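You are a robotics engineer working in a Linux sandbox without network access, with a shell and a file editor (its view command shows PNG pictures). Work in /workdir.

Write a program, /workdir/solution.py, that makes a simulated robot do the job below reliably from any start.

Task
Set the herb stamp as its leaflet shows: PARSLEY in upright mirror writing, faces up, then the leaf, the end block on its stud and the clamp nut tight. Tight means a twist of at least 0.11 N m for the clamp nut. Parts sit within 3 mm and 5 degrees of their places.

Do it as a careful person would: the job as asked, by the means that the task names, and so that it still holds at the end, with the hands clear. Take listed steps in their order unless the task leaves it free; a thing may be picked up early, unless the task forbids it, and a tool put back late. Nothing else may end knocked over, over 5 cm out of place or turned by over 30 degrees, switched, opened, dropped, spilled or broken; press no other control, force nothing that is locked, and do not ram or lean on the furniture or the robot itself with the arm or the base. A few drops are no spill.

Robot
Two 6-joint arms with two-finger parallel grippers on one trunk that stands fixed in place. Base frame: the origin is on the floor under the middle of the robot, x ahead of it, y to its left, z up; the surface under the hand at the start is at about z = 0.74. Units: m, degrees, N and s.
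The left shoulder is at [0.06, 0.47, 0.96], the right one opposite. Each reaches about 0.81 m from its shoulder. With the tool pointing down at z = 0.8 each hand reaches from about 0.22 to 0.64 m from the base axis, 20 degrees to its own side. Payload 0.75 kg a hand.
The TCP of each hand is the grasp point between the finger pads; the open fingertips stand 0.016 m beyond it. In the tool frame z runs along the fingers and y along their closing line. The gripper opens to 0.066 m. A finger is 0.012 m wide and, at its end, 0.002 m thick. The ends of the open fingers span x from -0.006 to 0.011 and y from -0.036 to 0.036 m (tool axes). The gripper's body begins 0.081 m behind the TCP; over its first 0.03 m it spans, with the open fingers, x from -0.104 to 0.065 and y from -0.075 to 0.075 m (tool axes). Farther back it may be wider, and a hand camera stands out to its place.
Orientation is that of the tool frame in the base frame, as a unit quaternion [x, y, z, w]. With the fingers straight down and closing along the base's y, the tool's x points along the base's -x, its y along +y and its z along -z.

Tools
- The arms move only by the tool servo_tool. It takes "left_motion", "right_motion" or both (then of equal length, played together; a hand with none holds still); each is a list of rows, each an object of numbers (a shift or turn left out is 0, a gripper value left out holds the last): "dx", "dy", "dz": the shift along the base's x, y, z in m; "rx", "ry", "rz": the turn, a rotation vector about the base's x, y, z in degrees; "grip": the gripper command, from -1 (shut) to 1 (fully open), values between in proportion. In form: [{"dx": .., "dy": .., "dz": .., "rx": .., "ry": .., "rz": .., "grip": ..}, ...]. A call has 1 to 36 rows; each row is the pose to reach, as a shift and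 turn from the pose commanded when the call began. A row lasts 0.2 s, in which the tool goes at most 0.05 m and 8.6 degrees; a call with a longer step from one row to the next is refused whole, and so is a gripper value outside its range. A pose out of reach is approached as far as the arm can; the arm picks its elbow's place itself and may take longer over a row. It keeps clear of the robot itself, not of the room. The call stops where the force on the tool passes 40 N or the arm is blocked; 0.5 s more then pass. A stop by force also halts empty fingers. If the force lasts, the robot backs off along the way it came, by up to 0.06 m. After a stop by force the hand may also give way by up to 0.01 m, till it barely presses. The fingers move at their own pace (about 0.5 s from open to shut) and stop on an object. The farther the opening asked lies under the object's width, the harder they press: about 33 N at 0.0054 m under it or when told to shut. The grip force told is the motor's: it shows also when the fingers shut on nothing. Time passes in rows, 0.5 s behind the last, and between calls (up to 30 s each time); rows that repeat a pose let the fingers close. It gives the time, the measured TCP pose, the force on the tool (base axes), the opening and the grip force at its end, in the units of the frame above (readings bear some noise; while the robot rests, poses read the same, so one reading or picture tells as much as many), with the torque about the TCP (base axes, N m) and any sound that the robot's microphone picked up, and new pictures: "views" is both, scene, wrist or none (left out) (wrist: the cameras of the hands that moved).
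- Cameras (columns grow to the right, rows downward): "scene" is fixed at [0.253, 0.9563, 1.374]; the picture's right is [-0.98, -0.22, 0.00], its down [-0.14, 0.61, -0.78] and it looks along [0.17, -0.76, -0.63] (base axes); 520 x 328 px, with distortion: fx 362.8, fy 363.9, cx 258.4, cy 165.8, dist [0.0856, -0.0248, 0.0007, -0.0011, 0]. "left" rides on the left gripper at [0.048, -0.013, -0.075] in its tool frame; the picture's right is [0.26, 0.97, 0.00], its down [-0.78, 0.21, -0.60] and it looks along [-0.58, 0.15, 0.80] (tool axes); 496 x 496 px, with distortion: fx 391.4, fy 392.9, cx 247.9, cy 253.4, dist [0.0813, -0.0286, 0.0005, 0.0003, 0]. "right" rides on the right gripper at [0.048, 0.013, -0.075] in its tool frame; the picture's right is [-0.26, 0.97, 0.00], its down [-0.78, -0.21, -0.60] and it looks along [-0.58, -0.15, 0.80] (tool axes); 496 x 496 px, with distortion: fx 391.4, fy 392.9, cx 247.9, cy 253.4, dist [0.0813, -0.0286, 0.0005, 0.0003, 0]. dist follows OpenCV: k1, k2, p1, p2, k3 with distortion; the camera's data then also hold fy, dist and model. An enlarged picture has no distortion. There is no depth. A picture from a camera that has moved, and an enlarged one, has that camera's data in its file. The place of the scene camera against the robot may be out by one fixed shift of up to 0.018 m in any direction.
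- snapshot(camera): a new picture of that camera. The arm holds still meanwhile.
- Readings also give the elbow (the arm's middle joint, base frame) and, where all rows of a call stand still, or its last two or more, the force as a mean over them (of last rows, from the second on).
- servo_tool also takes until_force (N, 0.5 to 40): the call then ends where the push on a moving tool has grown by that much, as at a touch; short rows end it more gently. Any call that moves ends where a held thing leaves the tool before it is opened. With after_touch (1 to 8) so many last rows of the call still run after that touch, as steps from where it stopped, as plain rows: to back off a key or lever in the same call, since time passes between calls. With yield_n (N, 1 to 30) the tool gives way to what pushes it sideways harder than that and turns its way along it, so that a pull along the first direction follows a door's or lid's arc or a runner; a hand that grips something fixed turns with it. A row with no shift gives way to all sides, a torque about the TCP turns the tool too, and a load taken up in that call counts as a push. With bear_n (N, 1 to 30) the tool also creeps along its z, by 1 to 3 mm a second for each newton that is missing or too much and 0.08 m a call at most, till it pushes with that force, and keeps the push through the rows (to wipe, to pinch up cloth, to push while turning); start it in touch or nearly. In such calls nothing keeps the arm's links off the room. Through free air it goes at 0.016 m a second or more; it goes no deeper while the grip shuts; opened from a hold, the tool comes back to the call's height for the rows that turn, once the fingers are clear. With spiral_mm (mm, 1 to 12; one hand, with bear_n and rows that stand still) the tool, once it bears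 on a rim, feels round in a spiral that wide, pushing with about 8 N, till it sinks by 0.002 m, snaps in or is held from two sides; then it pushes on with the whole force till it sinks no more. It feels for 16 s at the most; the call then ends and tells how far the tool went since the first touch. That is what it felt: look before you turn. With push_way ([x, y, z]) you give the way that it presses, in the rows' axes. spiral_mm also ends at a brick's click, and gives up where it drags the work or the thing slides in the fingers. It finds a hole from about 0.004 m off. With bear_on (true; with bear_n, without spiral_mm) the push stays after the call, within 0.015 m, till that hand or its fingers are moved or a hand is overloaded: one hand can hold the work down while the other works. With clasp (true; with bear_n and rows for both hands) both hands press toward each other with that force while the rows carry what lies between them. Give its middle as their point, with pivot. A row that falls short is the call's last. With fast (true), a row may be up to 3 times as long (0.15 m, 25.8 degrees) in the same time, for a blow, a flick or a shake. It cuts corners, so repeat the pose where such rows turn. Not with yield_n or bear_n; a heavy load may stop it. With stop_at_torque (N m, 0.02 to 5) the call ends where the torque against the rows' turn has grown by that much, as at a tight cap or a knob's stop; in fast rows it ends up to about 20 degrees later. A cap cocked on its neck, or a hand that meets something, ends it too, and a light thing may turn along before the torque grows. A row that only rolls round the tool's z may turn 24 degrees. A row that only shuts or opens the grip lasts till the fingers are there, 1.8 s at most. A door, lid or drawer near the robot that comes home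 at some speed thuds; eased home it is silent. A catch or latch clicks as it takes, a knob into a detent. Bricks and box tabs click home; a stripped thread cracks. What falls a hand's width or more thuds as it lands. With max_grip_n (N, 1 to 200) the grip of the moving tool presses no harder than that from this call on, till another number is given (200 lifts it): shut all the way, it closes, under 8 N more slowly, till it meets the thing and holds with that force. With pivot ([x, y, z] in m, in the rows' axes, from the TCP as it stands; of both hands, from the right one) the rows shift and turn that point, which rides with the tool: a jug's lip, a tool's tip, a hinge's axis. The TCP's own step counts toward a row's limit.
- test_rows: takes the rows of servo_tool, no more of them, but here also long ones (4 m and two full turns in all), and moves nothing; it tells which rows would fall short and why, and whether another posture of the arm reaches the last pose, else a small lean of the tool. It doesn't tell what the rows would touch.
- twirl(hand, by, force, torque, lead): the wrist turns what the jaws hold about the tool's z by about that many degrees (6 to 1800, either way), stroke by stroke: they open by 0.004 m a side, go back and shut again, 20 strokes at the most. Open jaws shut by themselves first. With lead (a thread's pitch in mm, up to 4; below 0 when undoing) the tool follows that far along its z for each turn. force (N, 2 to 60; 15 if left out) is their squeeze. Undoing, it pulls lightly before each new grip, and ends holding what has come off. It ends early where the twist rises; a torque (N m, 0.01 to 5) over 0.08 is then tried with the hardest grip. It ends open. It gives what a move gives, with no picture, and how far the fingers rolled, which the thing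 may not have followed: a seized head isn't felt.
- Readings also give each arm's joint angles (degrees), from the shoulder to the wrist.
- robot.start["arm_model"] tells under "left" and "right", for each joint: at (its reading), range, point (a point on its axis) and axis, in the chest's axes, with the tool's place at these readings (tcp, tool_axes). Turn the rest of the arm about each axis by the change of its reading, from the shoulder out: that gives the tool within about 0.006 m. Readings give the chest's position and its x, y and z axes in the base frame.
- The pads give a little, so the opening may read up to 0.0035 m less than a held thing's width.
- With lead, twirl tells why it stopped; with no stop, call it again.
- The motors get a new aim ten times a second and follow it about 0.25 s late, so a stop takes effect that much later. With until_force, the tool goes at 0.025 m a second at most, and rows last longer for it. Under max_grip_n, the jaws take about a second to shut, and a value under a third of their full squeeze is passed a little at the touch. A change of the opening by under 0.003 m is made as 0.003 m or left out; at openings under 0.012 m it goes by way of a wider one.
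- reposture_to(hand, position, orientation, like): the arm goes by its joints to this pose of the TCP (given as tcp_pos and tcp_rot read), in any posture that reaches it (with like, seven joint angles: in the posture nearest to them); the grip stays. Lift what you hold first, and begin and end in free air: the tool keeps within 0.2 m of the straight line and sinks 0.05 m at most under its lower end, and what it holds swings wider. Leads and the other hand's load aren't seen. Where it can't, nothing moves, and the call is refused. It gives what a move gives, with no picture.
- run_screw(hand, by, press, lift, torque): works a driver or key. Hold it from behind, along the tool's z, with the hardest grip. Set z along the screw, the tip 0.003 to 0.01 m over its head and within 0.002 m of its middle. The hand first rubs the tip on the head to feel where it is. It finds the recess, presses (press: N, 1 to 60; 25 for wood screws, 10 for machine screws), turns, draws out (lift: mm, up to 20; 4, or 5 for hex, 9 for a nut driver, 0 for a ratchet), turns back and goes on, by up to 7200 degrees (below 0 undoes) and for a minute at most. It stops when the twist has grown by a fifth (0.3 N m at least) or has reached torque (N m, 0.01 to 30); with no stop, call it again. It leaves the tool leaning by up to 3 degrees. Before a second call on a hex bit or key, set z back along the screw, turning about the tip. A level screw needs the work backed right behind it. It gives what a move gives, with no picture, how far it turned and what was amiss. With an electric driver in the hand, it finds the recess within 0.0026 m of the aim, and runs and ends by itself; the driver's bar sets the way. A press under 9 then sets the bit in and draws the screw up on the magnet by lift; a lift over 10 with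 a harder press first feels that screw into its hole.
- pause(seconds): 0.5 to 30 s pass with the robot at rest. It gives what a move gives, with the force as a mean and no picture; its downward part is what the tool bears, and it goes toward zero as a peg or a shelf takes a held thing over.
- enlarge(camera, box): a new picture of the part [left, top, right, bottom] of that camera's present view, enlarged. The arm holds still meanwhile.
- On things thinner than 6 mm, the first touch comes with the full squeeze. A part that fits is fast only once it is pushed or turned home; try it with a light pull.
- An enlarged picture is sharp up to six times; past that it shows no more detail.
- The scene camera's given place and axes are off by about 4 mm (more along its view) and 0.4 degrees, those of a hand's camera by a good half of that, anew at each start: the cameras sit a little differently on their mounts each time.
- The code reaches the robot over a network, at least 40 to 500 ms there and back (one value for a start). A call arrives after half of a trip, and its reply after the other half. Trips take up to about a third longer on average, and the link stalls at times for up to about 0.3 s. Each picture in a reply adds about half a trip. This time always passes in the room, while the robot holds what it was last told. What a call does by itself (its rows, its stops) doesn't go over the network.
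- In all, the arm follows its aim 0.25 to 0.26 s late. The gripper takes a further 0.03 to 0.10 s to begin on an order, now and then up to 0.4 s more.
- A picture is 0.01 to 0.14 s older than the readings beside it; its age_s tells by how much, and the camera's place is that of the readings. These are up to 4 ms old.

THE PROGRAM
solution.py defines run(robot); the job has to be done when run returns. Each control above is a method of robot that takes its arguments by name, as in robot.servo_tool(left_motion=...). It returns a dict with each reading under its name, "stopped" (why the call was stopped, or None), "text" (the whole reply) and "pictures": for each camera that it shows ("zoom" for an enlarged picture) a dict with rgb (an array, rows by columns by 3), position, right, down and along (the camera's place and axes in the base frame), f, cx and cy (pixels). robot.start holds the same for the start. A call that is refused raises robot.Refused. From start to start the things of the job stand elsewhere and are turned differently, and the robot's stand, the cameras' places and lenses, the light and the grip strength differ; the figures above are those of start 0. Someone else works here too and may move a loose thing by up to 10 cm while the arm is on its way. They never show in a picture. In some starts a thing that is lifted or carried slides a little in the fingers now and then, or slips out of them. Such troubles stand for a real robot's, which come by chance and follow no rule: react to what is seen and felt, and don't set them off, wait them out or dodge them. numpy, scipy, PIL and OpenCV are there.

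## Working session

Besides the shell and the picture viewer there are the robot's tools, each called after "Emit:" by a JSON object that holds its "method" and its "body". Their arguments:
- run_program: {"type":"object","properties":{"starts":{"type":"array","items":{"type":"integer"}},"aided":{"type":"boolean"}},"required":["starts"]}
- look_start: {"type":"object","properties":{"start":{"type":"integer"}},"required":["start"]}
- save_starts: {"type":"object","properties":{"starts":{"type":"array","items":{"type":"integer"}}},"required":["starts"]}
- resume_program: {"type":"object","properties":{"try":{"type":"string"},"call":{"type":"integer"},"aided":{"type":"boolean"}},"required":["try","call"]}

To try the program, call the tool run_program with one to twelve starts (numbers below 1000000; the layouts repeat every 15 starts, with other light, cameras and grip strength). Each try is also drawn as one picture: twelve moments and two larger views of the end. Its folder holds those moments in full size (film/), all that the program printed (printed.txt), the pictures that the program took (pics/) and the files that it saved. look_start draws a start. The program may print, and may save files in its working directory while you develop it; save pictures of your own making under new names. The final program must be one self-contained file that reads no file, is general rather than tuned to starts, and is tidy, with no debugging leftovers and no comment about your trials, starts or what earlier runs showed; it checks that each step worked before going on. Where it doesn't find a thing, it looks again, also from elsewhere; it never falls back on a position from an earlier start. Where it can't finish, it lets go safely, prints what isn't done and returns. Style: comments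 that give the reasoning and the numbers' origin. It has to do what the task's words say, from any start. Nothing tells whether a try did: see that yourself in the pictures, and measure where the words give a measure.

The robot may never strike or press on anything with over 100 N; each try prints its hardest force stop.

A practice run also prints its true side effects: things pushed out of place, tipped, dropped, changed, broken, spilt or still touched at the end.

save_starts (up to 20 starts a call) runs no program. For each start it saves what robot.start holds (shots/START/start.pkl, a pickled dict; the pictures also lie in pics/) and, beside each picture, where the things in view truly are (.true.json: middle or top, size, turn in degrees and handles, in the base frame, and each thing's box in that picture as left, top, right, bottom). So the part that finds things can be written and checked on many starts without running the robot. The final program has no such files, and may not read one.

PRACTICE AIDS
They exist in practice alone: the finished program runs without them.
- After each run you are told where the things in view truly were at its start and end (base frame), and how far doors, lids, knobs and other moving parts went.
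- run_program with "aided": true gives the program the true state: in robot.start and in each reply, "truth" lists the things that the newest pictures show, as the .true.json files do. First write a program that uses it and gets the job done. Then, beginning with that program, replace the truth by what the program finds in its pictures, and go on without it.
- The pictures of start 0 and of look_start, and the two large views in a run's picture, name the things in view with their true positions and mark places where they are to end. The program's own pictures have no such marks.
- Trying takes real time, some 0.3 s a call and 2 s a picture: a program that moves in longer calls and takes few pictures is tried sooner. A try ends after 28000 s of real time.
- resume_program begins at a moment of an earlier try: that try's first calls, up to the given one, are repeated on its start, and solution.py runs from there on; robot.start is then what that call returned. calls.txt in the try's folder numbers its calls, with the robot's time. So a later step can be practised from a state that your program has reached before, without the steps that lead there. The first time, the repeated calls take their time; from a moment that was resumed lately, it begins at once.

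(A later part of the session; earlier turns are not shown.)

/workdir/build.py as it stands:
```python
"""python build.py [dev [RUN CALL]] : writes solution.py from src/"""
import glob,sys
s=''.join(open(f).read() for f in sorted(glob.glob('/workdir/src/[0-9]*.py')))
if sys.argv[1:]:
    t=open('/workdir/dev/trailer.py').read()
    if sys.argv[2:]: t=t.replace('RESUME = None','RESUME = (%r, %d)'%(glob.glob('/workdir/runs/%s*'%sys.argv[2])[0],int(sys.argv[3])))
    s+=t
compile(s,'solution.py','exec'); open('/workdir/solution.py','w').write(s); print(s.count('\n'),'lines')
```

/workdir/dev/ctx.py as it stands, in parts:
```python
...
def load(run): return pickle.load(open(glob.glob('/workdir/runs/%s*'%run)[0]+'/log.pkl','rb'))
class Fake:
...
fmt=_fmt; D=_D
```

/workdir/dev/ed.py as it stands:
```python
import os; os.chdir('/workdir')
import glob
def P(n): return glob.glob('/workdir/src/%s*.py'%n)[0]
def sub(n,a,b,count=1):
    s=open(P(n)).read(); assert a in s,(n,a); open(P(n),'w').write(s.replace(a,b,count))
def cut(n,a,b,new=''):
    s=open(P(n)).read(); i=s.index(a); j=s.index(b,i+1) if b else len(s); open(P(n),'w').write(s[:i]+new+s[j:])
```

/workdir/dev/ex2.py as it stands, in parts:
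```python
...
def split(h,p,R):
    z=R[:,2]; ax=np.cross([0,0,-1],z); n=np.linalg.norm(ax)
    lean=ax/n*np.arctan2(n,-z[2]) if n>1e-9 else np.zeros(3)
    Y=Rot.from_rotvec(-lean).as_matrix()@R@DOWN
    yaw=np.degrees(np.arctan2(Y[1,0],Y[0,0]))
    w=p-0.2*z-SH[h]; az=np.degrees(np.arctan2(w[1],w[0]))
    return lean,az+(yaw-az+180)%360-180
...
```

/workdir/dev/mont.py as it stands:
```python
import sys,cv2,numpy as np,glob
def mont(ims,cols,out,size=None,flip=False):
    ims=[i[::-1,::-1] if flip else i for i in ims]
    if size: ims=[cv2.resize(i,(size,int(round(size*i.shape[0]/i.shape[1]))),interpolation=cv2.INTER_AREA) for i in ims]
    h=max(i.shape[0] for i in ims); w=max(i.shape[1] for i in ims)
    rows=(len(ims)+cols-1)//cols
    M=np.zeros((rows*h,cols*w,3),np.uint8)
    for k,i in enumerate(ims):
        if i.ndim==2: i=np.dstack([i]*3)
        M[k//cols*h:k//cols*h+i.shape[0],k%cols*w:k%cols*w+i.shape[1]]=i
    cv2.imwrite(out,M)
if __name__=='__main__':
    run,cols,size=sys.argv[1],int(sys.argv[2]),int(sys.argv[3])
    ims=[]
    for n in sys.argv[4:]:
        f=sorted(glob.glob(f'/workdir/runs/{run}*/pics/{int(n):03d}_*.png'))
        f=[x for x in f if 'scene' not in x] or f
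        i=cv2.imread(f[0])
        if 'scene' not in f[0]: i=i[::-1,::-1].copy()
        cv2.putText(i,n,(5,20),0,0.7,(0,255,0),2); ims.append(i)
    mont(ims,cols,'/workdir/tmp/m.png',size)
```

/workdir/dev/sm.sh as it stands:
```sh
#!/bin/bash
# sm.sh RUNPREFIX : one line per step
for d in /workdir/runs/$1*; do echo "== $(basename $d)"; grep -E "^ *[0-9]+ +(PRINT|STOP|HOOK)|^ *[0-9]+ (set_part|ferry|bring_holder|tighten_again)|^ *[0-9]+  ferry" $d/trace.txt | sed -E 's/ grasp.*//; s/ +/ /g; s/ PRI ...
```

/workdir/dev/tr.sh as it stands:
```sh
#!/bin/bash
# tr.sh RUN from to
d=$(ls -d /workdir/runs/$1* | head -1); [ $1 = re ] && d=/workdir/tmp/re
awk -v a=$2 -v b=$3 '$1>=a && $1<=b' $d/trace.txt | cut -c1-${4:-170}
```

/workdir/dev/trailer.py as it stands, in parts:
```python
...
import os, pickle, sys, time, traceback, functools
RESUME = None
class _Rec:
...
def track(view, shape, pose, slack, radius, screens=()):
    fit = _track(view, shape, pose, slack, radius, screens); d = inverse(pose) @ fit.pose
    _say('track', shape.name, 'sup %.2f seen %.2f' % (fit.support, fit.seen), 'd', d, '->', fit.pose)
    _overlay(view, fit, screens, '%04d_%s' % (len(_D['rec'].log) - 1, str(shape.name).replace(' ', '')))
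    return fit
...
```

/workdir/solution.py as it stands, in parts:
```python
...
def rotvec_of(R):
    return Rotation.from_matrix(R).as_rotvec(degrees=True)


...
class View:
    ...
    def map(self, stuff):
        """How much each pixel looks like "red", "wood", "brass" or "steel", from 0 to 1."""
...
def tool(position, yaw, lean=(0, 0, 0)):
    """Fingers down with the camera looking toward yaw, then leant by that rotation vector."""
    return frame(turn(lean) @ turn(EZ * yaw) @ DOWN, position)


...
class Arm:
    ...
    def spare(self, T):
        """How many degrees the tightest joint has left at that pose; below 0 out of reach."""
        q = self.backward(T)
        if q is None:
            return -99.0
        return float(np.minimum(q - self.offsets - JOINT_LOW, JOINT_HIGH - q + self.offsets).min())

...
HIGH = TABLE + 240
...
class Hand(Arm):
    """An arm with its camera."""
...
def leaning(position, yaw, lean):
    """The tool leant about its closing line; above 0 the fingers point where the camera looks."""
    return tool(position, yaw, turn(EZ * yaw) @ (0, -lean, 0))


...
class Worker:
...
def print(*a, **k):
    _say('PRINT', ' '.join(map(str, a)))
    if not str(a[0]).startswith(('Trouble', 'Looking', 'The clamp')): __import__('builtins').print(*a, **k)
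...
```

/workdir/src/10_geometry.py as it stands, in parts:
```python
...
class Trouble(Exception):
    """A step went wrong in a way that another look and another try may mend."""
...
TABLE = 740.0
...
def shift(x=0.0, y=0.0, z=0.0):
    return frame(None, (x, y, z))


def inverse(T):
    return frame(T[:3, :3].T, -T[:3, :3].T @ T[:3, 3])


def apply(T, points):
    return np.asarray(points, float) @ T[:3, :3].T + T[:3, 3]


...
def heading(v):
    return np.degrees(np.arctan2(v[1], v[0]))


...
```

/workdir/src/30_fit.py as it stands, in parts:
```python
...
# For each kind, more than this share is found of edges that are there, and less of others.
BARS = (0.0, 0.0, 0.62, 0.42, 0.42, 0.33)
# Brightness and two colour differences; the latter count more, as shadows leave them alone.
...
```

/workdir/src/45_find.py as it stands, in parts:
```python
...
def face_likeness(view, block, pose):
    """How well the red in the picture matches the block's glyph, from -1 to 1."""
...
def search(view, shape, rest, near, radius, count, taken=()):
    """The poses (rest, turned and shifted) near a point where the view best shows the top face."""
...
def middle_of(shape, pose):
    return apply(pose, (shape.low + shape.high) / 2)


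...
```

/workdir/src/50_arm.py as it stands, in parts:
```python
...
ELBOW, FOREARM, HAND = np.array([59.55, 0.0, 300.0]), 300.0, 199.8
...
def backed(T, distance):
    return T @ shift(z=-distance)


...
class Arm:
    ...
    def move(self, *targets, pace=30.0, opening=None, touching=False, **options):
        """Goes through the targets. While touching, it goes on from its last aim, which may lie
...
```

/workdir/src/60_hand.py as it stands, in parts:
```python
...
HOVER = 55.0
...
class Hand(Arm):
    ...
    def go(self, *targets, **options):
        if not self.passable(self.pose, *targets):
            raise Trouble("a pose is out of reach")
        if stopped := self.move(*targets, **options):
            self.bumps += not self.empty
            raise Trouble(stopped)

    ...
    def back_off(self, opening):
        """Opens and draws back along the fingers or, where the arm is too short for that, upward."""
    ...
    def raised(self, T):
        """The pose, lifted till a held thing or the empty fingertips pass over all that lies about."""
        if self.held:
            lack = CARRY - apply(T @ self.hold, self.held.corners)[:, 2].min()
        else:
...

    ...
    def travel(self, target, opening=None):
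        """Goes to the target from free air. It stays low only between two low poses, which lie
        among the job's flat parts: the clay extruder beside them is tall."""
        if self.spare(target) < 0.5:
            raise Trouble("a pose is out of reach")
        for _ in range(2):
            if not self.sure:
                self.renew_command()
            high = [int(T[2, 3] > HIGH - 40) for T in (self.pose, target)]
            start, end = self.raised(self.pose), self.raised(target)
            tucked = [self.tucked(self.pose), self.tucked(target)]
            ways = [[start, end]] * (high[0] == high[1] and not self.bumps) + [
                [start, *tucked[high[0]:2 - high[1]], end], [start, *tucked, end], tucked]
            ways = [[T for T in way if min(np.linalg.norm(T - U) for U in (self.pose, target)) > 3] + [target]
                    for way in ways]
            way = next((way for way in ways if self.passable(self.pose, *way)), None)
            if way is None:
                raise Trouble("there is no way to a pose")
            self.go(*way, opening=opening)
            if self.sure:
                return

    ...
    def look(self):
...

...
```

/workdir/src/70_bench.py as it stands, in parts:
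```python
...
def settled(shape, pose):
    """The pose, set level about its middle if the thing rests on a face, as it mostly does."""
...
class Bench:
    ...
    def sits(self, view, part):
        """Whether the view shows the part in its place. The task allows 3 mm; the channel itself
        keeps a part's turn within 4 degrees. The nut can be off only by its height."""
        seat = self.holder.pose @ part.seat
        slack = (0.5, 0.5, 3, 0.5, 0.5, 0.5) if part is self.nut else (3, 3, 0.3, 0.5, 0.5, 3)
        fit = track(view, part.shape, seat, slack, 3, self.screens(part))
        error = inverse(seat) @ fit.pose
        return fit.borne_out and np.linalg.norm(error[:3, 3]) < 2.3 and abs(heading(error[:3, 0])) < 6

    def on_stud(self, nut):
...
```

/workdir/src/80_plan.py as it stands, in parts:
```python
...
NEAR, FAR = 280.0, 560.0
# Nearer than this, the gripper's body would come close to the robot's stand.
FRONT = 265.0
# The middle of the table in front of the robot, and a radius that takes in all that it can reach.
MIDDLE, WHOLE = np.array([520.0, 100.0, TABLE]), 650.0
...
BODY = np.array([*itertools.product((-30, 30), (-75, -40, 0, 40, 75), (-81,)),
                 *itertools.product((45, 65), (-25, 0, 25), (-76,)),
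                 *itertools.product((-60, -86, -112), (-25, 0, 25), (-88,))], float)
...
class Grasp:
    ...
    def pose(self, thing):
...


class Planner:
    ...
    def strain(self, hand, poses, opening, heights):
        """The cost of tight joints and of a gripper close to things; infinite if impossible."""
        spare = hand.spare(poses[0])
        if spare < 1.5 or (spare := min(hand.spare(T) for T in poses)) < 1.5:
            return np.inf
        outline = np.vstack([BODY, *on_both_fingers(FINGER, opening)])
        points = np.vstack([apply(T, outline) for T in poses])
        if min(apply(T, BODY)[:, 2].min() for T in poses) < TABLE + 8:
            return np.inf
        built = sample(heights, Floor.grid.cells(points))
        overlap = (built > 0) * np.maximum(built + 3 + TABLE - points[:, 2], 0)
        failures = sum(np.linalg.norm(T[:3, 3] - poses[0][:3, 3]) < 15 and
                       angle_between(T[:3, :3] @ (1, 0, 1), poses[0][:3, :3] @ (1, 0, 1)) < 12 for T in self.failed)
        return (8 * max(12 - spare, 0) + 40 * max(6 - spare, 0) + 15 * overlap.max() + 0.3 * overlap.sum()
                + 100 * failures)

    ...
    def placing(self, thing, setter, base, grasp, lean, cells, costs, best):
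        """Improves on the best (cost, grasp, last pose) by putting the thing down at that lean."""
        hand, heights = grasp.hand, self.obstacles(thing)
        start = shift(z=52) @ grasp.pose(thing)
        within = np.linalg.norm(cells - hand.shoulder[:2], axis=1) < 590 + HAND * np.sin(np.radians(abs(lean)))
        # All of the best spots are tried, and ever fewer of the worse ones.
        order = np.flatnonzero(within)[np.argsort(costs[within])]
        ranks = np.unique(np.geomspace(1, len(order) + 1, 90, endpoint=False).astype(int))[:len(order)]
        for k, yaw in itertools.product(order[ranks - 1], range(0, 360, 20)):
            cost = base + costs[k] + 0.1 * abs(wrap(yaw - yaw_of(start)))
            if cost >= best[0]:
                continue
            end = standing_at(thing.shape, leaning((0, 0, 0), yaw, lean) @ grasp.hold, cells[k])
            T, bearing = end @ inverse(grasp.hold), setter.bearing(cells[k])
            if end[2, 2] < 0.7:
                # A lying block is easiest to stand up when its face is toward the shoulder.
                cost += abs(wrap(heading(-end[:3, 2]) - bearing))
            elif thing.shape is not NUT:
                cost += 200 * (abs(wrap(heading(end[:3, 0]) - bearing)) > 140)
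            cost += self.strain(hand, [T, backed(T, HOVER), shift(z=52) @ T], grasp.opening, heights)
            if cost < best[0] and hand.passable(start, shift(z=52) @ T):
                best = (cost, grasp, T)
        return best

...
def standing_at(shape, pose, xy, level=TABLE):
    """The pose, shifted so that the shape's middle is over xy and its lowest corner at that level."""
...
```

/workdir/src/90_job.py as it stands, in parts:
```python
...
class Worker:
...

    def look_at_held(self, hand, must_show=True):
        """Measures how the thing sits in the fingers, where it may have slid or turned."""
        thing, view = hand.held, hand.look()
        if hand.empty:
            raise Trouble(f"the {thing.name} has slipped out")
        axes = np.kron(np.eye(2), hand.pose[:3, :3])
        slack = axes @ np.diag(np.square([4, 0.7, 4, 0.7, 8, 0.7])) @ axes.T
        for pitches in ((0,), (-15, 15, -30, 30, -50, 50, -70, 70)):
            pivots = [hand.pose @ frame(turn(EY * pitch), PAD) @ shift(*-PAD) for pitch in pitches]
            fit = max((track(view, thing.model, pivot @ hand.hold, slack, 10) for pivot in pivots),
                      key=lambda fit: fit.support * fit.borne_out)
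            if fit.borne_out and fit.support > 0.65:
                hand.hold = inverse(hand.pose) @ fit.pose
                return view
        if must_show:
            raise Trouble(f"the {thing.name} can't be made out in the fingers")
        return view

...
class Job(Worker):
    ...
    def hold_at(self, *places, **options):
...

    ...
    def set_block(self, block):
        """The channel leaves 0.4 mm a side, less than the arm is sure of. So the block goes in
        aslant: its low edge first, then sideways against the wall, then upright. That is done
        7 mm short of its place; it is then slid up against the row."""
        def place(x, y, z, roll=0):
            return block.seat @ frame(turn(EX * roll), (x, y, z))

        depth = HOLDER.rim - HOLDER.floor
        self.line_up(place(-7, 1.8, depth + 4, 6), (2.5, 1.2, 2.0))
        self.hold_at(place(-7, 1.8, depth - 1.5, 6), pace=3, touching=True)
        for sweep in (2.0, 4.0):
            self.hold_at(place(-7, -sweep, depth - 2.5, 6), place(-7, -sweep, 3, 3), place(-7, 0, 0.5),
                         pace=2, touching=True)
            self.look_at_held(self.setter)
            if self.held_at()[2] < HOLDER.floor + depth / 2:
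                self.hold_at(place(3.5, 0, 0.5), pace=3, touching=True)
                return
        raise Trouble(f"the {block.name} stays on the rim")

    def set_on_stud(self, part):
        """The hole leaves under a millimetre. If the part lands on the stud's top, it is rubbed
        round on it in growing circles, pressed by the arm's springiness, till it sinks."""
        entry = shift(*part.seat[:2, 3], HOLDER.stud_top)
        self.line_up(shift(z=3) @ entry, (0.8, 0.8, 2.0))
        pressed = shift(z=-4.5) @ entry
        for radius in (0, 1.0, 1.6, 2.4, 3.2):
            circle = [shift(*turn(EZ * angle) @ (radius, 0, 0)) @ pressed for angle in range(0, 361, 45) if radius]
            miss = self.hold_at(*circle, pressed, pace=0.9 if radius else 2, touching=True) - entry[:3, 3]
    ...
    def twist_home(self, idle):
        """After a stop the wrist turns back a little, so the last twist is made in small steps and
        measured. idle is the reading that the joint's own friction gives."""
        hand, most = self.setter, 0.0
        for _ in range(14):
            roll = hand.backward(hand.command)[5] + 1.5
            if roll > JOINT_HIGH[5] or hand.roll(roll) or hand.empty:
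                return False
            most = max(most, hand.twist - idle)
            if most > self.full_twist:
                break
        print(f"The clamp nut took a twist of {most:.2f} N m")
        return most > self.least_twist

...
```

```bash
cd /workdir/dev; cat > _e.py <<'EOF'
from ed import *
sub('30',"BARS = (0.0, 0.0, 0.62, 0.42, 0.42, 0.33)","BARS = (0.0, 0.0, 0.42, 0.42, 0.42, 0.33)")
sub('70',"""        return fit.borne_out and np.linalg.norm(error[:3, 3]) < 2.3 and abs(heading(error[:3, 0])) < 6
""","""        # In the row, little of a block's outline shows, but its glyph does.
        there = face_likeness(view, part.shape, fit.pose) > 0.7 if isinstance(part.shape, Block) else fit.borne_out
        return there and np.linalg.norm(error[:3, 3]) < 2.3 and abs(heading(error[:3, 0])) < 6
""")
sub('80',"[T, backed(T, HOVER), shift(z=52) @ T], grasp.opening, heights)","[T, backed(T, 25), backed(T, HOVER), shift(z=52) @ T], grasp.opening, heights)")
cut('90',"    def look_at_held(","        for _ in range(2):\n            hand.go(shift(z=-0.5)",'''    def look_at_held(self, hand):
        """Measures how the thing sits in the fingers, where it may have slid by some millimetres.
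        If the picture doesn't tell, the last measure stands."""
        thing, view = hand.held, hand.look()
        if hand.empty:
            raise Trouble(f"the {thing.name} has slipped out")
        axes = np.kron(np.eye(2), hand.pose[:3, :3])
        slack = axes @ np.diag(np.square([4, 0.7, 4, 0.7, 5, 0.7])) @ axes.T
        fit = track(view, thing.model, hand.pose @ hand.hold, slack, 8)
        if fit.borne_out:
            hand.hold = inverse(hand.pose) @ fit.pose
        return view

    def let_go(self, hand):
        """The arm is first aimed at where it is, so that it doesn't spring on as the fingers open."""
        hand.move(hand.pose)
        thing, hand.held = hand.held, None
        thing.pose = settled(thing.shape, hand.pose @ hand.hold)
        hand.back_off(hand.grasp.opening)

    def put_down(self, hand, place):
        thing, planned = hand.held, place @ inverse(hand.hold)
        self.travel(hand, hand.raised(planned))
        self.look_at_held(hand)
        place = standing_at(thing.shape, planned @ hand.hold, middle_of(thing.shape, place)[:2])
''')
sub('90',"""                self.hold_at(place(3.5, 0, 0.5), pace=3, touching=True)
                return
        raise Trouble(f"the {block.name} stays on the rim")
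""","""                break
        else:
            raise Trouble(f"the {block.name} stays on the rim")
        # Across its own line the arm pushes with only 0.35 N per mm, and a wall's rub holds the
        # block back. So it is wagged, and aimed ever farther till it has closed up the row.
        for beyond in (3, 6, 10, 15):
            wag = [place(beyond, y, 2) for y in (1, -1, 0)]
            if self.hold_at(*wag, pace=2, touching=True)[0] > block.seat[0, 3] + 0.3:
                return
""")
EOF
python _e.py; sed -i 's/lambda s, r, hand, \*\*k: _say(.hold/lambda s, r, hand, **k: _say('"'"'hold/' trailer.py; sed -i 's/^RESUME = None/RESUME = None\nimport warnings; warnings.filterwarnings("ignore", "Gimbal")/' trailer.py; bash tr.sh 027_start125 56 71 150 | grep -v look_over | head -30; cd ..; python build.py dev
```

```text
  56      move l [306.7 20.2 824.1|y-20.4 l5.3] off [ 1.  -0.2 -1. ] F [ 0.7 -1.8 -0.2] w39.8
  57     track leaf sup 0.80 seen 1.00 d [-0.5 -1.9 -2.5|1.3 -0.2 0.0] -> [313.5 20.6 740.1|1.3 -0.2 159.9]
  57     seen leaf [313.7  20.9 755. ] y159.9 true [313  21 755] y161 t0
  57  take holder grasp(right w38 lean40 skew0 along30 cost77)
  59    move l [260.0 600.0 980.0|y-0.0 l0.0] off [-1.5 -0.4  4.2] F [0.2 0.9 0.8] w39.8
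  62    move r [538.3 -75.7 805.6|y84.9 l40.0] off [-2.4 -1.1 -5.4] F [-1.1 -1.1  0.4] w56.2
  63    track holder sup 0.53 seen 0.94 d [-3.3 12.0 -2.6|6.6 0.4 0.2] -> [556.9 -2.4 739.9|6.6 0.4 -95.0]
  63 PRINT Trouble: the holder is not where it was
  63 recover
  63  seek holder
  63   PRINT Looking for the holder
  65     move r [435.6 -154.9 955.0|y65.0 l20.0] off [-0.3  0.5 -0.3] F [-1.6 -1.2 -0.9] w65.9
  68     move r [260.0 -600.0 980.0|y-0.0 l0.0] off [ 1.6 -0.5  3.7] F [ 0.8 -0.6 -0.1] w65.9
  70     move l [407.3 56.4 955.0|y-0.0 l5.0] off [-1.9 -0.2 -4.5] F [-4.8  4.5 -0.7] w65.9
  71  found holder [547.3 -82.5 741.3|0.0 0.0 -94.9] true [547 -81 758] y-95 t0
  71 bring_holder
  71  ferry clamp nut (143)
  71   take clamp nut grasp(right w26 lean0 skew0 along0 cost0)
2233 lines
```

Emit:
{"method": "run_program", "body": {"starts": [123,125], "aided": true}}

```text
start 123: the program ran to its end; ended at 1401 s after 571 calls; force stops 0; side effects: none; picture: runs/028_start123/film.png
truly, at the start (base frame, m): stamp holder middle [0.373, -0.034, 0.758], turned 15.0 degrees; letter e block middle [0.77, 0.401, 0.755], turned 93.0 degrees; letter s block middle [0.582, 0.122, 0.755], turned 75.0 degrees; letter a block middle [0.657, 0.107, 0.755], turned 134.0 degrees; letter p block middle [0.564, 0.057, 0.755], turned 13.0 degrees; leaf block middle [0.429, 0.321, 0.755], turned -29.0 degrees; letter y block middle [0.354, 0.199, 0.755], turned 16.0 degrees; letter r block middle [0.706, 0.337, 0.755], turned -153.0 degrees; letter l block middle [0.378, 0.324, 0.755], turned -140.0 degrees; end block middle [0.399, 0.106, 0.748], turned -77.0 degrees; clamp nut middle [0.564, 0.174, 0.746], turned -60.0 degrees; letter f block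 middle [0.537, 0.363, 0.763], turned -90.0 degrees; letter t block middle [0.589, 0.279, 0.763], turned -90.0 degrees; letter board middle [0.589, 0.3, 0.746], turned -90.0 degrees; letter b block middle [0.641, 0.321, 0.763], turned -90.0 degrees; letter v block middle [0.641, 0.237, 0.763], turned -90.0 degrees
truly, at the end (base frame, m): stamp holder middle [0.375, -0.096, 0.758], turned -13.0 degrees; letter e block middle [0.374, -0.096, 0.763], turned -13.0 degrees; leaf block middle [0.341, -0.089, 0.763], turned -13.0 degrees; letter y block middle [0.358, -0.093, 0.763], turned -13.0 degrees; letter l block middle [0.391, -0.1, 0.763], turned -13.0 degrees; end block middle [0.307, -0.081, 0.756], turned -13.0 degrees; clamp nut middle [0.294, -0.078, 0.77], turned 9.0 degrees; ribbon die middle [0.499, -0.56, 0.747], turned -90.0 degrees; clover die middle [0.509, -0.64, 0.747], turned -90.0 degrees; square die middle [0.514, -0.72, 0.747], turned -90.0 degrees; bridge bar middle [0.489, -0.405, 0.746], turned -87.0 degrees; piston middle [0.591, -0.605, 0.753], turned -90.0 degrees
The stamp is set and the clamp nut is tight.
calls 572 sim 1400 real 559 cpu 102

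start 125: the program ran to its end; ended at 1012 s after 408 calls; force stops 0; side effects: none; picture: runs/028_start125/film.png
truly, at the start (base frame, m): stamp holder middle [0.545, -0.002, 0.758], turned -95.0 degrees; letter e block middle [0.343, 0.355, 0.755], turned -5.0 degrees; letter s block middle [0.333, 0.13, 0.755], turned -160.0 degrees; letter a block middle [0.681, 0.263, 0.755], turned -127.0 degrees; letter p block middle [0.518, 0.226, 0.755], turned -151.0 degrees; leaf block middle [0.447, 0.036, 0.755], turned 129.0 degrees; letter y block middle [0.347, 0.178, 0.755], turned 163.0 degrees; letter r block middle [0.417, 0.351, 0.755], turned 3.0 degrees; letter l block middle [0.581, 0.153, 0.748], turned 35.0 degrees; end block middle [0.395, 0.293, 0.748], turned -36.0 degrees; clamp nut middle [0.487, -0.136, 0.746], turned -166.0 degrees; letter t block middle [0.539, 0.329, 0.763], turned -90.0 degrees; thumb nut middle [0.444, -0.22, 0.747], turned -90.0 degrees; letter f block middle [0.487, 0.413, 0.763], turned -90.0 degrees; letter v block middle [0.591, 0.287, 0.763], turned -90.0 degrees; letter board middle [0.539, 0.35, 0.746], turned -90.0 degrees
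truly, at the end (base frame, m): stamp holder middle [0.435, 0.098, 0.758], turned -125.0 degrees; letter e block middle [0.436, 0.098, 0.763], turned -126.0 degrees; letter s block middle [0.416, 0.071, 0.763], turned -126.0 degrees; letter a block middle [0.396, 0.043, 0.763], turned -126.0 degrees; letter p block middle [0.386, 0.029, 0.763], turned -126.0 degrees; leaf block middle [0.455, 0.126, 0.763], turned -126.0 degrees; letter y block middle [0.445, 0.112, 0.763], turned -126.0 degrees; letter r block middle [0.406, 0.057, 0.763], turned -126.0 degrees; letter l block middle [0.426, 0.085, 0.763], turned -126.0 degrees; end block middle [0.476, 0.156, 0.756], turned -126.0 degrees; clamp nut middle [0.483, 0.166, 0.77], turned 51.0 degrees; clover die middle [0.459, -0.59, 0.747], turned -90.0 degrees; square die middle [0.464, -0.67, 0.747], turned -90.0 degrees; piston middle [0.541, -0.555, 0.753], turned -90.0 degrees; letter f block middle [0.487, 0.413, 0.763], turned -90.0 degrees; clay slug middle [0.629, -0.615, 0.767], turned -90.0 degrees
The stamp is set and the clamp nut is tight.
calls 409 sim 1012 real 461 cpu 105
```

```bash
cd /workdir; bash dev/sm.sh 028 60 3000; cp solution.py /workdir/tmp/sol_028.py
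```

```text
== 028_start123
 48 bring_holder;61 ferry P;77 + P;99 ferry A;112 !something lies where the A was to go;122 + A;147 ferry R;164 + R;188 ferry S;204 + S;226 ferry L;242 + L;270 ferry E;289 + E;315 ferry Y;330 + Y;355 ferry leaf;371 + leaf;398 ferry end block;413 + end block;439 ferry clamp nut;454 + clamp nut;463 STOP stopped in row 13 (right hand): the held thing lef;463 !stopped in row 13 (right hand): the held thing left th;463 Looking for the clamp nut;470 + clamp nut;549 STOP stopped in row 20 (right hand): the torque grew by;563 The clamp nut took a twist of 0.22 N m;568 The stamp is set and the clamp nut is tight.;571 calls 572 sim 1400 real 559 cpu 102;

== 028_start125
 38 bring_holder;38 ferry leaf;63 !holder is not where it was;63 Looking for the holder;71 bring_holder;85 + P;107 ferry A;120 + A;141 + R;161 + S;182 ferry L;194 Looking for the L;200 + L;219 + E;242 + Y;261 + leaf;280 + end block;300 ferry clamp nut;316 + clamp nut;398 STOP stopped in row 4 (left hand): the torque grew by t;400 The clamp nut took a twist of 0.31 N m;405 The stamp is set and the clamp nut is tight.;408 calls 409 sim 1012 real 461 cpu 105;
```

View /workdir/runs/028_start123/film.png

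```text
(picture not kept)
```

```bash
cd /workdir/dev; bash tr.sh 028_start123 106 121 150 | grep -vE "seen" | head -24; bash tr.sh 028_start123 546 564 130 | head -30; grep -E "track (P|A|R|S|L|E|Y|leaf|end block|clamp nut) " ../runs/028_start125/trace.txt | tail -10 | cut -c1-90
```

```text
 107    grip 0 w20.9 f34 [656.4 121.7 769.3|y-46.7 l45.0]
 107  put_down left [280.0 20.0 740.0|-0.0 0.0 160.0]
 109    move l [274.0 22.2 820.1|y-20.0 l45.0] off [ 0.3 -1.4  0.2] F [ 0.  -2.8 -1.8] w20.9
 110    hold [-16.0 0.1 -23.6|0.5 -47.4 -179.9] w20.9 at [279.2 18.8 792.3|1.1 -2.4 160.0] true [277  15 809] y159 t1
 111    move l [274.3 21.8 768.0|y-20.0 l45.0] off [-0.4 -0.7 51.9] F [ 0.6  0.2 -0.2] w20.9
 112    move l [274.3 21.8 768.0|y-20.0 l45.0] off [-1.2 -0.8 52.4] F [0.3 2.1 1.2] w20.9
 112 PRINT Trouble: something lies where the A was to go
 112 recover
 112  put_down left [296.0 -156.0 740.0|-0.0 0.0 140.0]
 113    renewed left [272.5 21.8 819.4|y-19.4 l44.2] 301.50
 114    move l [290.8 -152.1 819.7|y-40.3 l47.4] off [-0.4  1.4 -2.6] F [-1.1  2.   0.2] w20.9
 115    hold [-15.3 0.2 -24.1|1.2 -45.6 179.1] w20.9 at [296.2 -154.7 789.4|-0.4 1.1 139.7] true [ 290 -158  805] y140 t2
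 116    move l [290.4 -151.9 767.4|y-40.3 l47.4] off [-0.7 -0.2  1.5] F [0.8 0.  0.7] w20.9
 116   let_go left
 117     move l [289.7 -152.1 768.9|y-40.4 l47.2] off [-0.2 -0.2  0. ] F [ 0.7  0.4 -0.4] w20.9
 118     grip 40.00 w39.8 f0 [289.5 -151.9 768.6|y-40.2 l47.2]
 119     move l [258.4 -126.1 806.0|y-40.2 l47.2] off [ 30.5 -11.4 -34.8] F [ 3.7 -5.6 -3.4] w39.8
 121   grip 53.80 w53.8 f0 [288.5 -137.3 772.5|y-39.6 l46.9]
 546     move r [291.8 -75.1 786.2|y-136.9 l0.0] off [1.  1.8 0.6] F [ 0.9  1.7 -0.3] w37.9
 547     move r [291.8 -75.1 786.2|y-136.9 l0.0] off [0.4 0.9 0.3] F [ 1.   0.8 -0.6] w37.9
 548     grip 0 w25.0 f32 [292.5 -74.5 786.6|y-136.8 l0.2]
 549    STOP stopped in row 20 (right hand): the torque grew by the amount asked; the commanded pose is now the measured on
 549    roll 162.00 at -8.2 twist -0.23 F [-0.6  0.1  2.7] w24.7
 549   nut_gap
 550     track clamp nut sup 0.89 seen 0.74 d [-0.3 0.3 -0.7|-0.1 -0.3 -0.0] -> [292.2 -74.1 764.1|-0.1 -0.3 -0.0]
 550     seen clamp nut [292.2 -74.1 770.1] y0.0 true [295 -78 770] y14 t180
 550   twist_home 0.05
 551     roll -6.70 at -8.6 twist 0.10 F [-0.3 -0.4  4.4] w24.7
 552     roll -5.20 at -6.8 twist 0.13 F [-0.9 -0.4  0.8] w24.7
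 553     roll -3.70 at -5.5 twist 0.05 F [-1.6 -1.3 -0.1] w24.5
 554     roll -2.20 at -3.6 twist 0.12 F [ 0.2 -1.9  2.5] w24.5
 555     roll -0.70 at -2.2 twist 0.19 F [ 0.8 -0.3  1.6] w24.2
 556     roll 0.80 at -0.1 twist 0.12 F [-0.7 -1.5 -0.2] w24.2
 557     roll 2.30 at 0.7 twist 0.13 F [ 0.6 -0.6  3.5] w24.2
 558     roll 3.80 at 2.3 twist 0.23 F [-0.2 -0.9 -0.2] w24.2
 559     roll 5.30 at 3.7 twist 0.17 F [-0.3 -0.2  2. ] w24.2
 560     roll 6.80 at 5.8 twist 0.22 F [ 0.2 -0.8  1.1] w24.2
 561     roll 8.30 at 6.7 twist 0.26 F [ 0.  -0.8 -0.9] w24.2
 562     roll 9.80 at 8.6 twist 0.20 F [ 0.8 -1.3 -0.2] w24.2
 563     roll 11.30 at 9.9 twist 0.27 F [-0.6 -0.7 -0.3] w24.2
 563    PRINT The clamp nut took a twist of 0.22 N m
 564    grip 38.00 w38.2 f0 [291.1 -74.2 786.2|y51.7 l0.7]
 405   track P sup 0.94 seen 0.40 d [-0.6 -0.1 -0.0|-0.1 -0.0 0.1] -> [386.6 30.3 750.1|-0
 405   track A sup 0.77 seen 0.38 d [-0.9 0.3 -0.0|0.0 -0.0 -0.1] -> [397.1 44.0 750.2|0.0
 405   track R sup 0.89 seen 0.41 d [-1.0 0.4 -0.1|0.1 -0.0 0.3] -> [407.2 57.8 750.1|0.1 
 405   track S sup 0.84 seen 0.46 d [-1.2 0.4 -0.1|-0.1 0.1 -0.5] -> [417.3 71.8 750.1|-0.
 405   track L sup 0.90 seen 0.42 d [-1.2 0.3 -0.0|0.1 -0.0 -0.2] -> [427.2 85.5 750.1|0.1
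 405   track E sup 0.89 seen 0.49 d [-1.3 0.4 -0.1|-0.1 -0.0 -0.6] -> [437.3 99.4 750.1|-0
 405   track Y sup 0.78 seen 0.51 d [-1.2 0.1 -0.1|0.3 -0.1 0.7] -> [446.9 113.2 750.1|0.3
 405   track leaf sup 0.71 seen 0.82 d [-1.4 -0.2 -0.2|-0.0 -0.0 1.0] -> [456.8 127.4 750.
 405   track end block sup 0.75 seen 0.39 d [0.3 0.1 0.2|-0.6 -0.0 -1.0] -> [477.4 155.4 7
 405   track clamp nut sup 0.79 seen 0.86 d [-0.4 0.2 -2.0|-0.0 -0.2 0.0] -> [485.0 165.6 
```

```bash
cd /workdir; cat > dev/exp_trailer.py <<'EOF'

import pickle
def run(robot):
    H=[Hand(robot,s) for s in('left','right')]; out=[]
    def rows(h,poses): return [dict(zip(("dx","dy","dz","rx","ry","rz"),map(float,np.r_[(T[:3,3]-h.command[:3,3])/1000,rotvec_of(T[:3,:3]@h.command[:3,:3].T)]))) for T in poses]
    W=Worker(robot); H=W.hands
    for h in H:
        W.travel(h,tool((400,np.sign(h.shoulder[1])*200,HIGH),0))
        for y in (250,150,75,0,-75):
          y=y*np.sign(h.shoulder[1])
          for z in (770,822):
            for lean,yaw in ((45,0),(45,-40),(25,0),(0,0),(0,90),(0,-150)):
                yaw=yaw*np.sign(h.shoulder[1])
                P=[leaning((x,y,z),yaw,lean) for x in range(380,170,-10)]; P=[T for T in P if h.spare(T)>1]
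                if not P: continue
                try: r=robot.test_rows(**{h.side+'_motion':rows(h,P)})
                except robot.Refused as e: r=dict(text=str(e))
                out.append((h.side,P,{k:v for k,v in r.items() if k not in('pictures','truth')}))
    pickle.dump(out,open('tr.pkl','wb')); print(out[0][2].keys()); print(out[12][2]['text'][:600])
EOF
cat src/[0-9]*.py dev/exp_trailer.py > solution.py
```

```text
(no output)
```

Emit:
{"method": "run_program", "body": {"starts": [8], "aided": true}}

```text
start 8: the program ran to its end; ended at 77 s after 119 calls; force stops 0; side effects: none; picture: runs/029_start8/film.png
truly, at the start (base frame, m): stamp holder middle [0.327, -0.011, 0.758], turned 83.0 degrees; letter e block middle [0.471, 0.503, 0.755], turned 5.0 degrees; letter s block middle [0.47, 0.116, 0.755], turned -27.0 degrees; letter a block middle [0.532, 0.475, 0.755], turned -34.0 degrees; letter p block middle [0.56, 0.181, 0.755], turned -139.0 degrees; leaf block middle [0.712, 0.416, 0.755], turned 39.0 degrees; letter y block middle [0.506, 0.198, 0.755], turned 45.0 degrees; letter r block middle [0.309, 0.264, 0.755], turned -154.0 degrees; letter l block middle [0.38, 0.167, 0.755], turned 44.0 degrees; end block middle [0.495, -0.078, 0.748], turned -115.0 degrees; clamp nut middle [0.437, 0.023, 0.746], turned -15.0 degrees; thumb nut middle [0.444, -0.22, 0.747], turned -90.0 degrees; letter t block middle [0.539, 0.329, 0.763], turned -90.0 degrees; letter f block middle [0.487, 0.413, 0.763], turned -90.0 degrees; letter board middle [0.539, 0.35, 0.746], turned -90.0 degrees; letter v block middle [0.591, 0.287, 0.763], turned -90.0 degrees
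truly, at the end (base frame, m): stamp holder middle [0.327, -0.011, 0.758], turned 83.0 degrees; letter e block middle [0.471, 0.503, 0.755], turned 5.0 degrees; letter s block middle [0.47, 0.116, 0.755], turned -27.0 degrees; letter a block middle [0.532, 0.475, 0.755], turned -34.0 degrees; letter p block middle [0.56, 0.181, 0.755], turned -139.0 degrees; leaf block middle [0.712, 0.416, 0.755], turned 39.0 degrees; letter y block middle [0.506, 0.198, 0.755], turned 45.0 degrees; letter r block middle [0.309, 0.264, 0.755], turned -154.0 degrees; letter l block middle [0.38, 0.167, 0.755], turned 44.0 degrees; end block middle [0.495, -0.078, 0.748], turned -115.0 degrees; clamp nut middle [0.437, 0.023, 0.746], turned -15.0 degrees; thumb nut middle [0.444, -0.22, 0.747], turned -90.0 degrees; thumb nut middle [0.514, -0.21, 0.747], turned -90.0 degrees; bridge bar middle [0.439, -0.355, 0.746], turned -87.0 degrees; press screw middle [0.619, -0.21, 0.776], turned -90.0 degrees; screw holder middle [0.619, -0.21, 0.757], turned -90.0 degrees
dict_keys(['stopped', 'text', 'left hand would fall short'])
left hand would fall short: row 19, 20, 21 (row 19: the arm would meet the robot's body; short by 0.006 m and 0.0 degrees; no clear posture reaches the last pose from here)
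```

```bash
cd /workdir/dev; python ../build.py dev; cat > k1.py <<'EOF'
from ctx import *
import re,collections
O=pickle.load(open('/workdir/runs/029_start8/tr.pkl','rb')); start=pickle.load(open('/workdir/shots/8/start.pkl','rb')); H={s:Hand(Fake(start),s) for s in('left','right')}
why=collections.Counter()
for side,P,r in O:
    m=re.search(r'\(row (\d+): ([^;]*); short by ([\d.]+)',r['text'])
    if not m: why[r['text'][:50]]+=1; continue
    why[m[2]]+=1; T=P[int(m[1])-1]; w=apply(T,(0,0,-HAND))
    if side=='left' or why[m[2]]%6==0: say(side[0],fmt(T),'wrist',np.round(w),'short',m[3],m[2][:30] if 'body' not in m[2] else '')
say(why)
EOF
python k1.py
```

```text
2233 lines
l [270.0 250.0 770.0|y-0.0 l45.0] wrist [129. 250. 911.] short 0.012 
l [260.0 250.0 770.0|y-0.0 l25.0] wrist [176. 250. 951.] short 0.012 
l [200.0 250.0 770.0|y-0.0 l0.0] wrist [200. 250. 970.] short 0.006 
l [230.0 250.0 770.0|y90.0 l0.0] wrist [230. 250. 970.] short 0.009 
l [220.0 250.0 770.0|y-150.0 l0.0] wrist [220. 250. 970.] short 0.011 
l [270.0 250.0 822.0|y-0.0 l45.0] wrist [129. 250. 963.] short 0.012 
l [190.0 250.0 822.0|y-0.0 l25.0] wrist [ 106.  250. 1003.] short 0.012 
l [180.0 250.0 822.0|y-0.0 l0.0] wrist [ 180.  250. 1022.] short 0.013 
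l [220.0 250.0 822.0|y90.0 l0.0] wrist [ 220.  250. 1022.] short 0.005 
l [200.0 250.0 822.0|y-150.0 l0.0] wrist [ 200.  250. 1022.] short 0.012 
l [270.0 150.0 770.0|y-0.0 l45.0] wrist [129. 150. 911.] short 0.013 
l [260.0 150.0 770.0|y-0.0 l25.0] wrist [176. 150. 951.] short 0.012 
l [200.0 150.0 770.0|y-0.0 l0.0] wrist [200. 150. 970.] short 0.006 
l [230.0 150.0 770.0|y90.0 l0.0] wrist [230. 150. 970.] short 0.009 
l [220.0 150.0 770.0|y-150.0 l0.0] wrist [220. 150. 970.] short 0.011 
l [270.0 150.0 822.0|y-0.0 l45.0] wrist [129. 150. 963.] short 0.012 
l [190.0 150.0 822.0|y-0.0 l25.0] wrist [ 106.  150. 1003.] short 0.012 
l [180.0 150.0 822.0|y-0.0 l0.0] wrist [ 180.  150. 1022.] short 0.013 
l [220.0 150.0 822.0|y90.0 l0.0] wrist [ 220.  150. 1022.] short 0.005 
l [200.0 150.0 822.0|y-150.0 l0.0] wrist [ 200.  150. 1022.] short 0.012 
l [270.0 75.0 770.0|y-0.0 l45.0] wrist [129.  75. 911.] short 0.013 
l [260.0 75.0 770.0|y-0.0 l25.0] wrist [176.  75. 951.] short 0.012 
l [200.0 75.0 770.0|y-0.0 l0.0] wrist [200.  75. 970.] short 0.006 
l [230.0 75.0 770.0|y90.0 l0.0] wrist [230.  75. 970.] short 0.009 
l [220.0 75.0 770.0|y-150.0 l0.0] wrist [220.  75. 970.] short 0.011 
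l [270.0 75.0 822.0|y-0.0 l45.0] wrist [129.  75. 963.] short 0.012 
l [250.0 75.0 822.0|y-40.0 l45.0] wrist [142. 166. 963.] short 0.006 
l [190.0 75.0 822.0|y-0.0 l25.0] wrist [ 106.   75. 1003.] short 0.012 
l [180.0 75.0 822.0|y-0.0 l0.0] wrist [ 180.   75. 1022.] short 0.012 
l [220.0 75.0 822.0|y90.0 l0.0] wrist [ 220.   75. 1022.] short 0.005 
l [200.0 75.0 822.0|y-150.0 l0.0] wrist [ 200.   75. 1022.] short 0.012 
l [270.0 0.0 770.0|y-0.0 l45.0] wrist [129.   0. 911.] short 0.013 
l [280.0 0.0 770.0|y-40.0 l45.0] wrist [172.  91. 911.] short 0.008 
l [260.0 0.0 770.0|y-0.0 l25.0] wrist [176.   0. 951.] short 0.012 
l [200.0 0.0 770.0|y-0.0 l0.0] wrist [200.   0. 970.] short 0.006 
l [230.0 0.0 770.0|y90.0 l0.0] wrist [230.   0. 970.] short 0.009 
l [220.0 0.0 770.0|y-150.0 l0.0] wrist [220.   0. 970.] short 0.011 
l [270.0 0.0 822.0|y-0.0 l45.0] wrist [129.   0. 963.] short 0.012 
l [260.0 0.0 822.0|y-40.0 l45.0] wrist [152.  91. 963.] short 0.005 
l [190.0 0.0 822.0|y-0.0 l25.0] wrist [ 106.    0. 1003.] short 0.012 
l [180.0 0.0 822.0|y-0.0 l0.0] wrist [ 180.    0. 1022.] short 0.012 
l [220.0 0.0 822.0|y90.0 l0.0] wrist [ 220.    0. 1022.] short 0.005 
l [200.0 0.0 822.0|y-150.0 l0.0] wrist [ 200.    0. 1022.] short 0.012 
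l [270.0 -75.0 770.0|y-0.0 l45.0] wrist [129. -75. 911.] short 0.012 
l [280.0 -75.0 770.0|y-40.0 l45.0] wrist [172.  16. 911.] short 0.008 
l [260.0 -75.0 770.0|y-0.0 l25.0] wrist [176. -75. 951.] short 0.012 
l [200.0 -75.0 770.0|y-0.0 l0.0] wrist [200. -75. 970.] short 0.006 
l [230.0 -75.0 770.0|y90.0 l0.0] wrist [230. -75. 970.] short 0.009 
l [220.0 -75.0 770.0|y-150.0 l0.0] wrist [220. -75. 970.] short 0.012 
l [270.0 -75.0 822.0|y-0.0 l45.0] wrist [129. -75. 963.] short 0.012 
l [260.0 -75.0 822.0|y-40.0 l45.0] wrist [152.  16. 963.] short 0.005 
l [190.0 -75.0 822.0|y-0.0 l25.0] wrist [ 106.  -75. 1003.] short 0.011 
l [180.0 -75.0 822.0|y-0.0 l0.0] wrist [ 180.  -75. 1022.] short 0.012 
l [220.0 -75.0 822.0|y90.0 l0.0] wrist [ 220.  -75. 1022.] short 0.005 
l [200.0 -75.0 822.0|y-150.0 l0.0] wrist [ 200.  -75. 1022.] short 0.012 
r [220.0 -250.0 770.0|y150.0 l0.0] wrist [ 220. -250.  970.] short 0.011 
r [270.0 -150.0 770.0|y-0.0 l45.0] wrist [ 129. -150.  911.] short 0.013 
r [190.0 -150.0 822.0|y-0.0 l25.0] wrist [ 106. -150. 1003.] short 0.012 
r [200.0 -75.0 770.0|y-0.0 l0.0] wrist [200. -75. 970.] short 0.006 
r [180.0 -75.0 822.0|y-0.0 l0.0] wrist [ 180.  -75. 1022.] short 0.012 
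r [200.0 -0.0 770.0|y-0.0 l0.0] wrist [200.   0. 970.] short 0.006 
r [180.0 -0.0 822.0|y-0.0 l0.0] wrist [ 180.    0. 1022.] short 0.012 
r [200.0 75.0 770.0|y-0.0 l0.0] wrist [200.  75. 970.] short 0.006 
r [180.0 75.0 822.0|y-0.0 l0.0] wrist [ 180.   75. 1022.] short 0.012 
Counter({"the arm would meet the robot's body": 110})
```

```bash
cd /workdir/dev; cat > _e.py <<'EOF'
from ed import *
sub('80',"""# Nearer than this, the gripper's body would come close to the robot's stand.
FRONT = 265.0
""","""# By test_rows, the robot keeps the gripper's middle (120 mm behind the TCP) this far ahead of its
# stand. Things are best not put down within 25 mm of that.
STAND = 240.0
FRONT = STAND + 25
""")
sub('80',"""        if min(apply(T, BODY)[:, 2].min() for T in poses) < TABLE + 8:
""","""        if any(apply(T, BODY)[:, 2].min() < TABLE + 8 or backed(T, 120)[0, 3] < STAND for T in poses):
""")
sub('90',"""        hand, most = self.setter, 0.0
        for _ in range(14):
""","""        hand, twists = self.setter, [0.0]
        for _ in range(24):
""")
sub('90',"""            most = max(most, hand.twist - idle)
            if most > self.full_twist:
                break
""","""            twists.append(hand.twist - idle)
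            # Two readings are averaged, as one may be off by 0.04 N m.
            most = np.convolve(twists, (0.5, 0.5), "valid").max()
            if most > self.full_twist or twists[-1] > self.full_twist + 0.08:
                break
""")
sub('70',"""        error = inverse(seat) @ fit.pose
""","""        error = inverse(seat) @ fit.pose
        error[2, 3] = max(error[2, 3], 0)
""")
EOF
python _e.py; python - <<'EOF'
import pickle,collections
for r in('028_start123','028_start125'):
    L=pickle.load(open('/workdir/runs/%s/log.pkl'%r,'rb'))
    print(r,[(i,k,v) for i,(n,a,x) in enumerate(L) for k,v in x.items() if 'sound' in k or 'heard' in k][:8], [ (i,l[:80]) for i,(n,a,x) in enumerate(L) for l in x.get('text','').split('\n') if any(w in l for w in('sound','thud','click','crack','heard'))][:6])
EOF
export OMP_NUM_THREADS=1; (python pl4.py 0 1 2 3 4 5 6 7 > /tmp/a.txt 2>&1 & python pl4.py 8 9 10 11 12 13 14 > /tmp/b.txt 2>&1; wait); cat /tmp/a.txt /tmp/b.txt | sed -E 's/ \+[A-Za-z ]+:0//g'; python ../build.py dev
```

```text
028_start123 [] []
028_start125 [] []
0 left P/l20> S/l10> Y/l0> clam/l30> t11
1 left DRAG(l l20 a0 112mm 24deg awk 108>0) A/l0> L/r5> E/l15> Y/l15> +leaf:37 end /l-20> clam/r5> t24
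2 right DRAG(r l0 a0 36mm -24deg awk 37>0) P/l0> A/r20> R/l40> S/l-5> L/l45> E/l5> leaf/r20> +end :17 t27
3 left end /l0> DRAG(r l10 a0 66mm 24deg awk 67>0) P/l35> A/l45> R/l40> S/l20> E/l45> +clam:37 t22
4 left DRAG(r l0 a0 218mm 24deg awk 174>0) R/l55> S/r40> L/r25> E/l15> leaf/r45> end /r10> clam/r5> t27
5 left leaf/l5> DRAG(r l30 a60 182mm -12deg awk 179>0) A/l-30> L/l-40> clam/r0> t19
6 left R/l0> DRAG(r l-10 a0 64mm 36deg awk 82>0) S/l5> E/l-20> end /r35> clam/l-30> t21
7 right DRAG(r l0 a0 23mm 12deg awk 24>0) P/r20> R/r0> S/l0>lying S/r-25> leaf/l25> t24
8 left DRAG(l l0 a0 66mm -12deg awk 59>0) +P:12 leaf/l40> end /r10> +clam:38 t10
9 right P/l45> A/l45> R/r-10> S/l0> L/r15> E/r55> Y/l-30> end /r-20> t21
10 left A/l0> Y/l0> clam/l0> DRAG(r l10 a0 170mm -36deg awk 184>0) +P:28 R/l25> S/l25> L/l-35> E/l-35> t27
11 left DRAG(l l20 a0 80mm 36deg awk 103>0) A/l50> R/l50> E/l0> Y/l25> leaf/l0> end /l15> clam/r40> t25
12 right DRAG(r l30 a60 179mm -0deg awk 154>0) P/l0> A/r-10> R/l0> S/r20> L/l30> E/l25> Y/l30> clam/l0> t31
13 left DRAG(r l10 a0 193mm 60deg awk 243>0) P/l45> A/l50> R/l10> S/l25> L/l0> E/l50> end /l20> t23
14 left P/l20> A/l15> L/l35> Y/l-25> +leaf:21 +end :137 clam/r0> t20
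2238 lines
```

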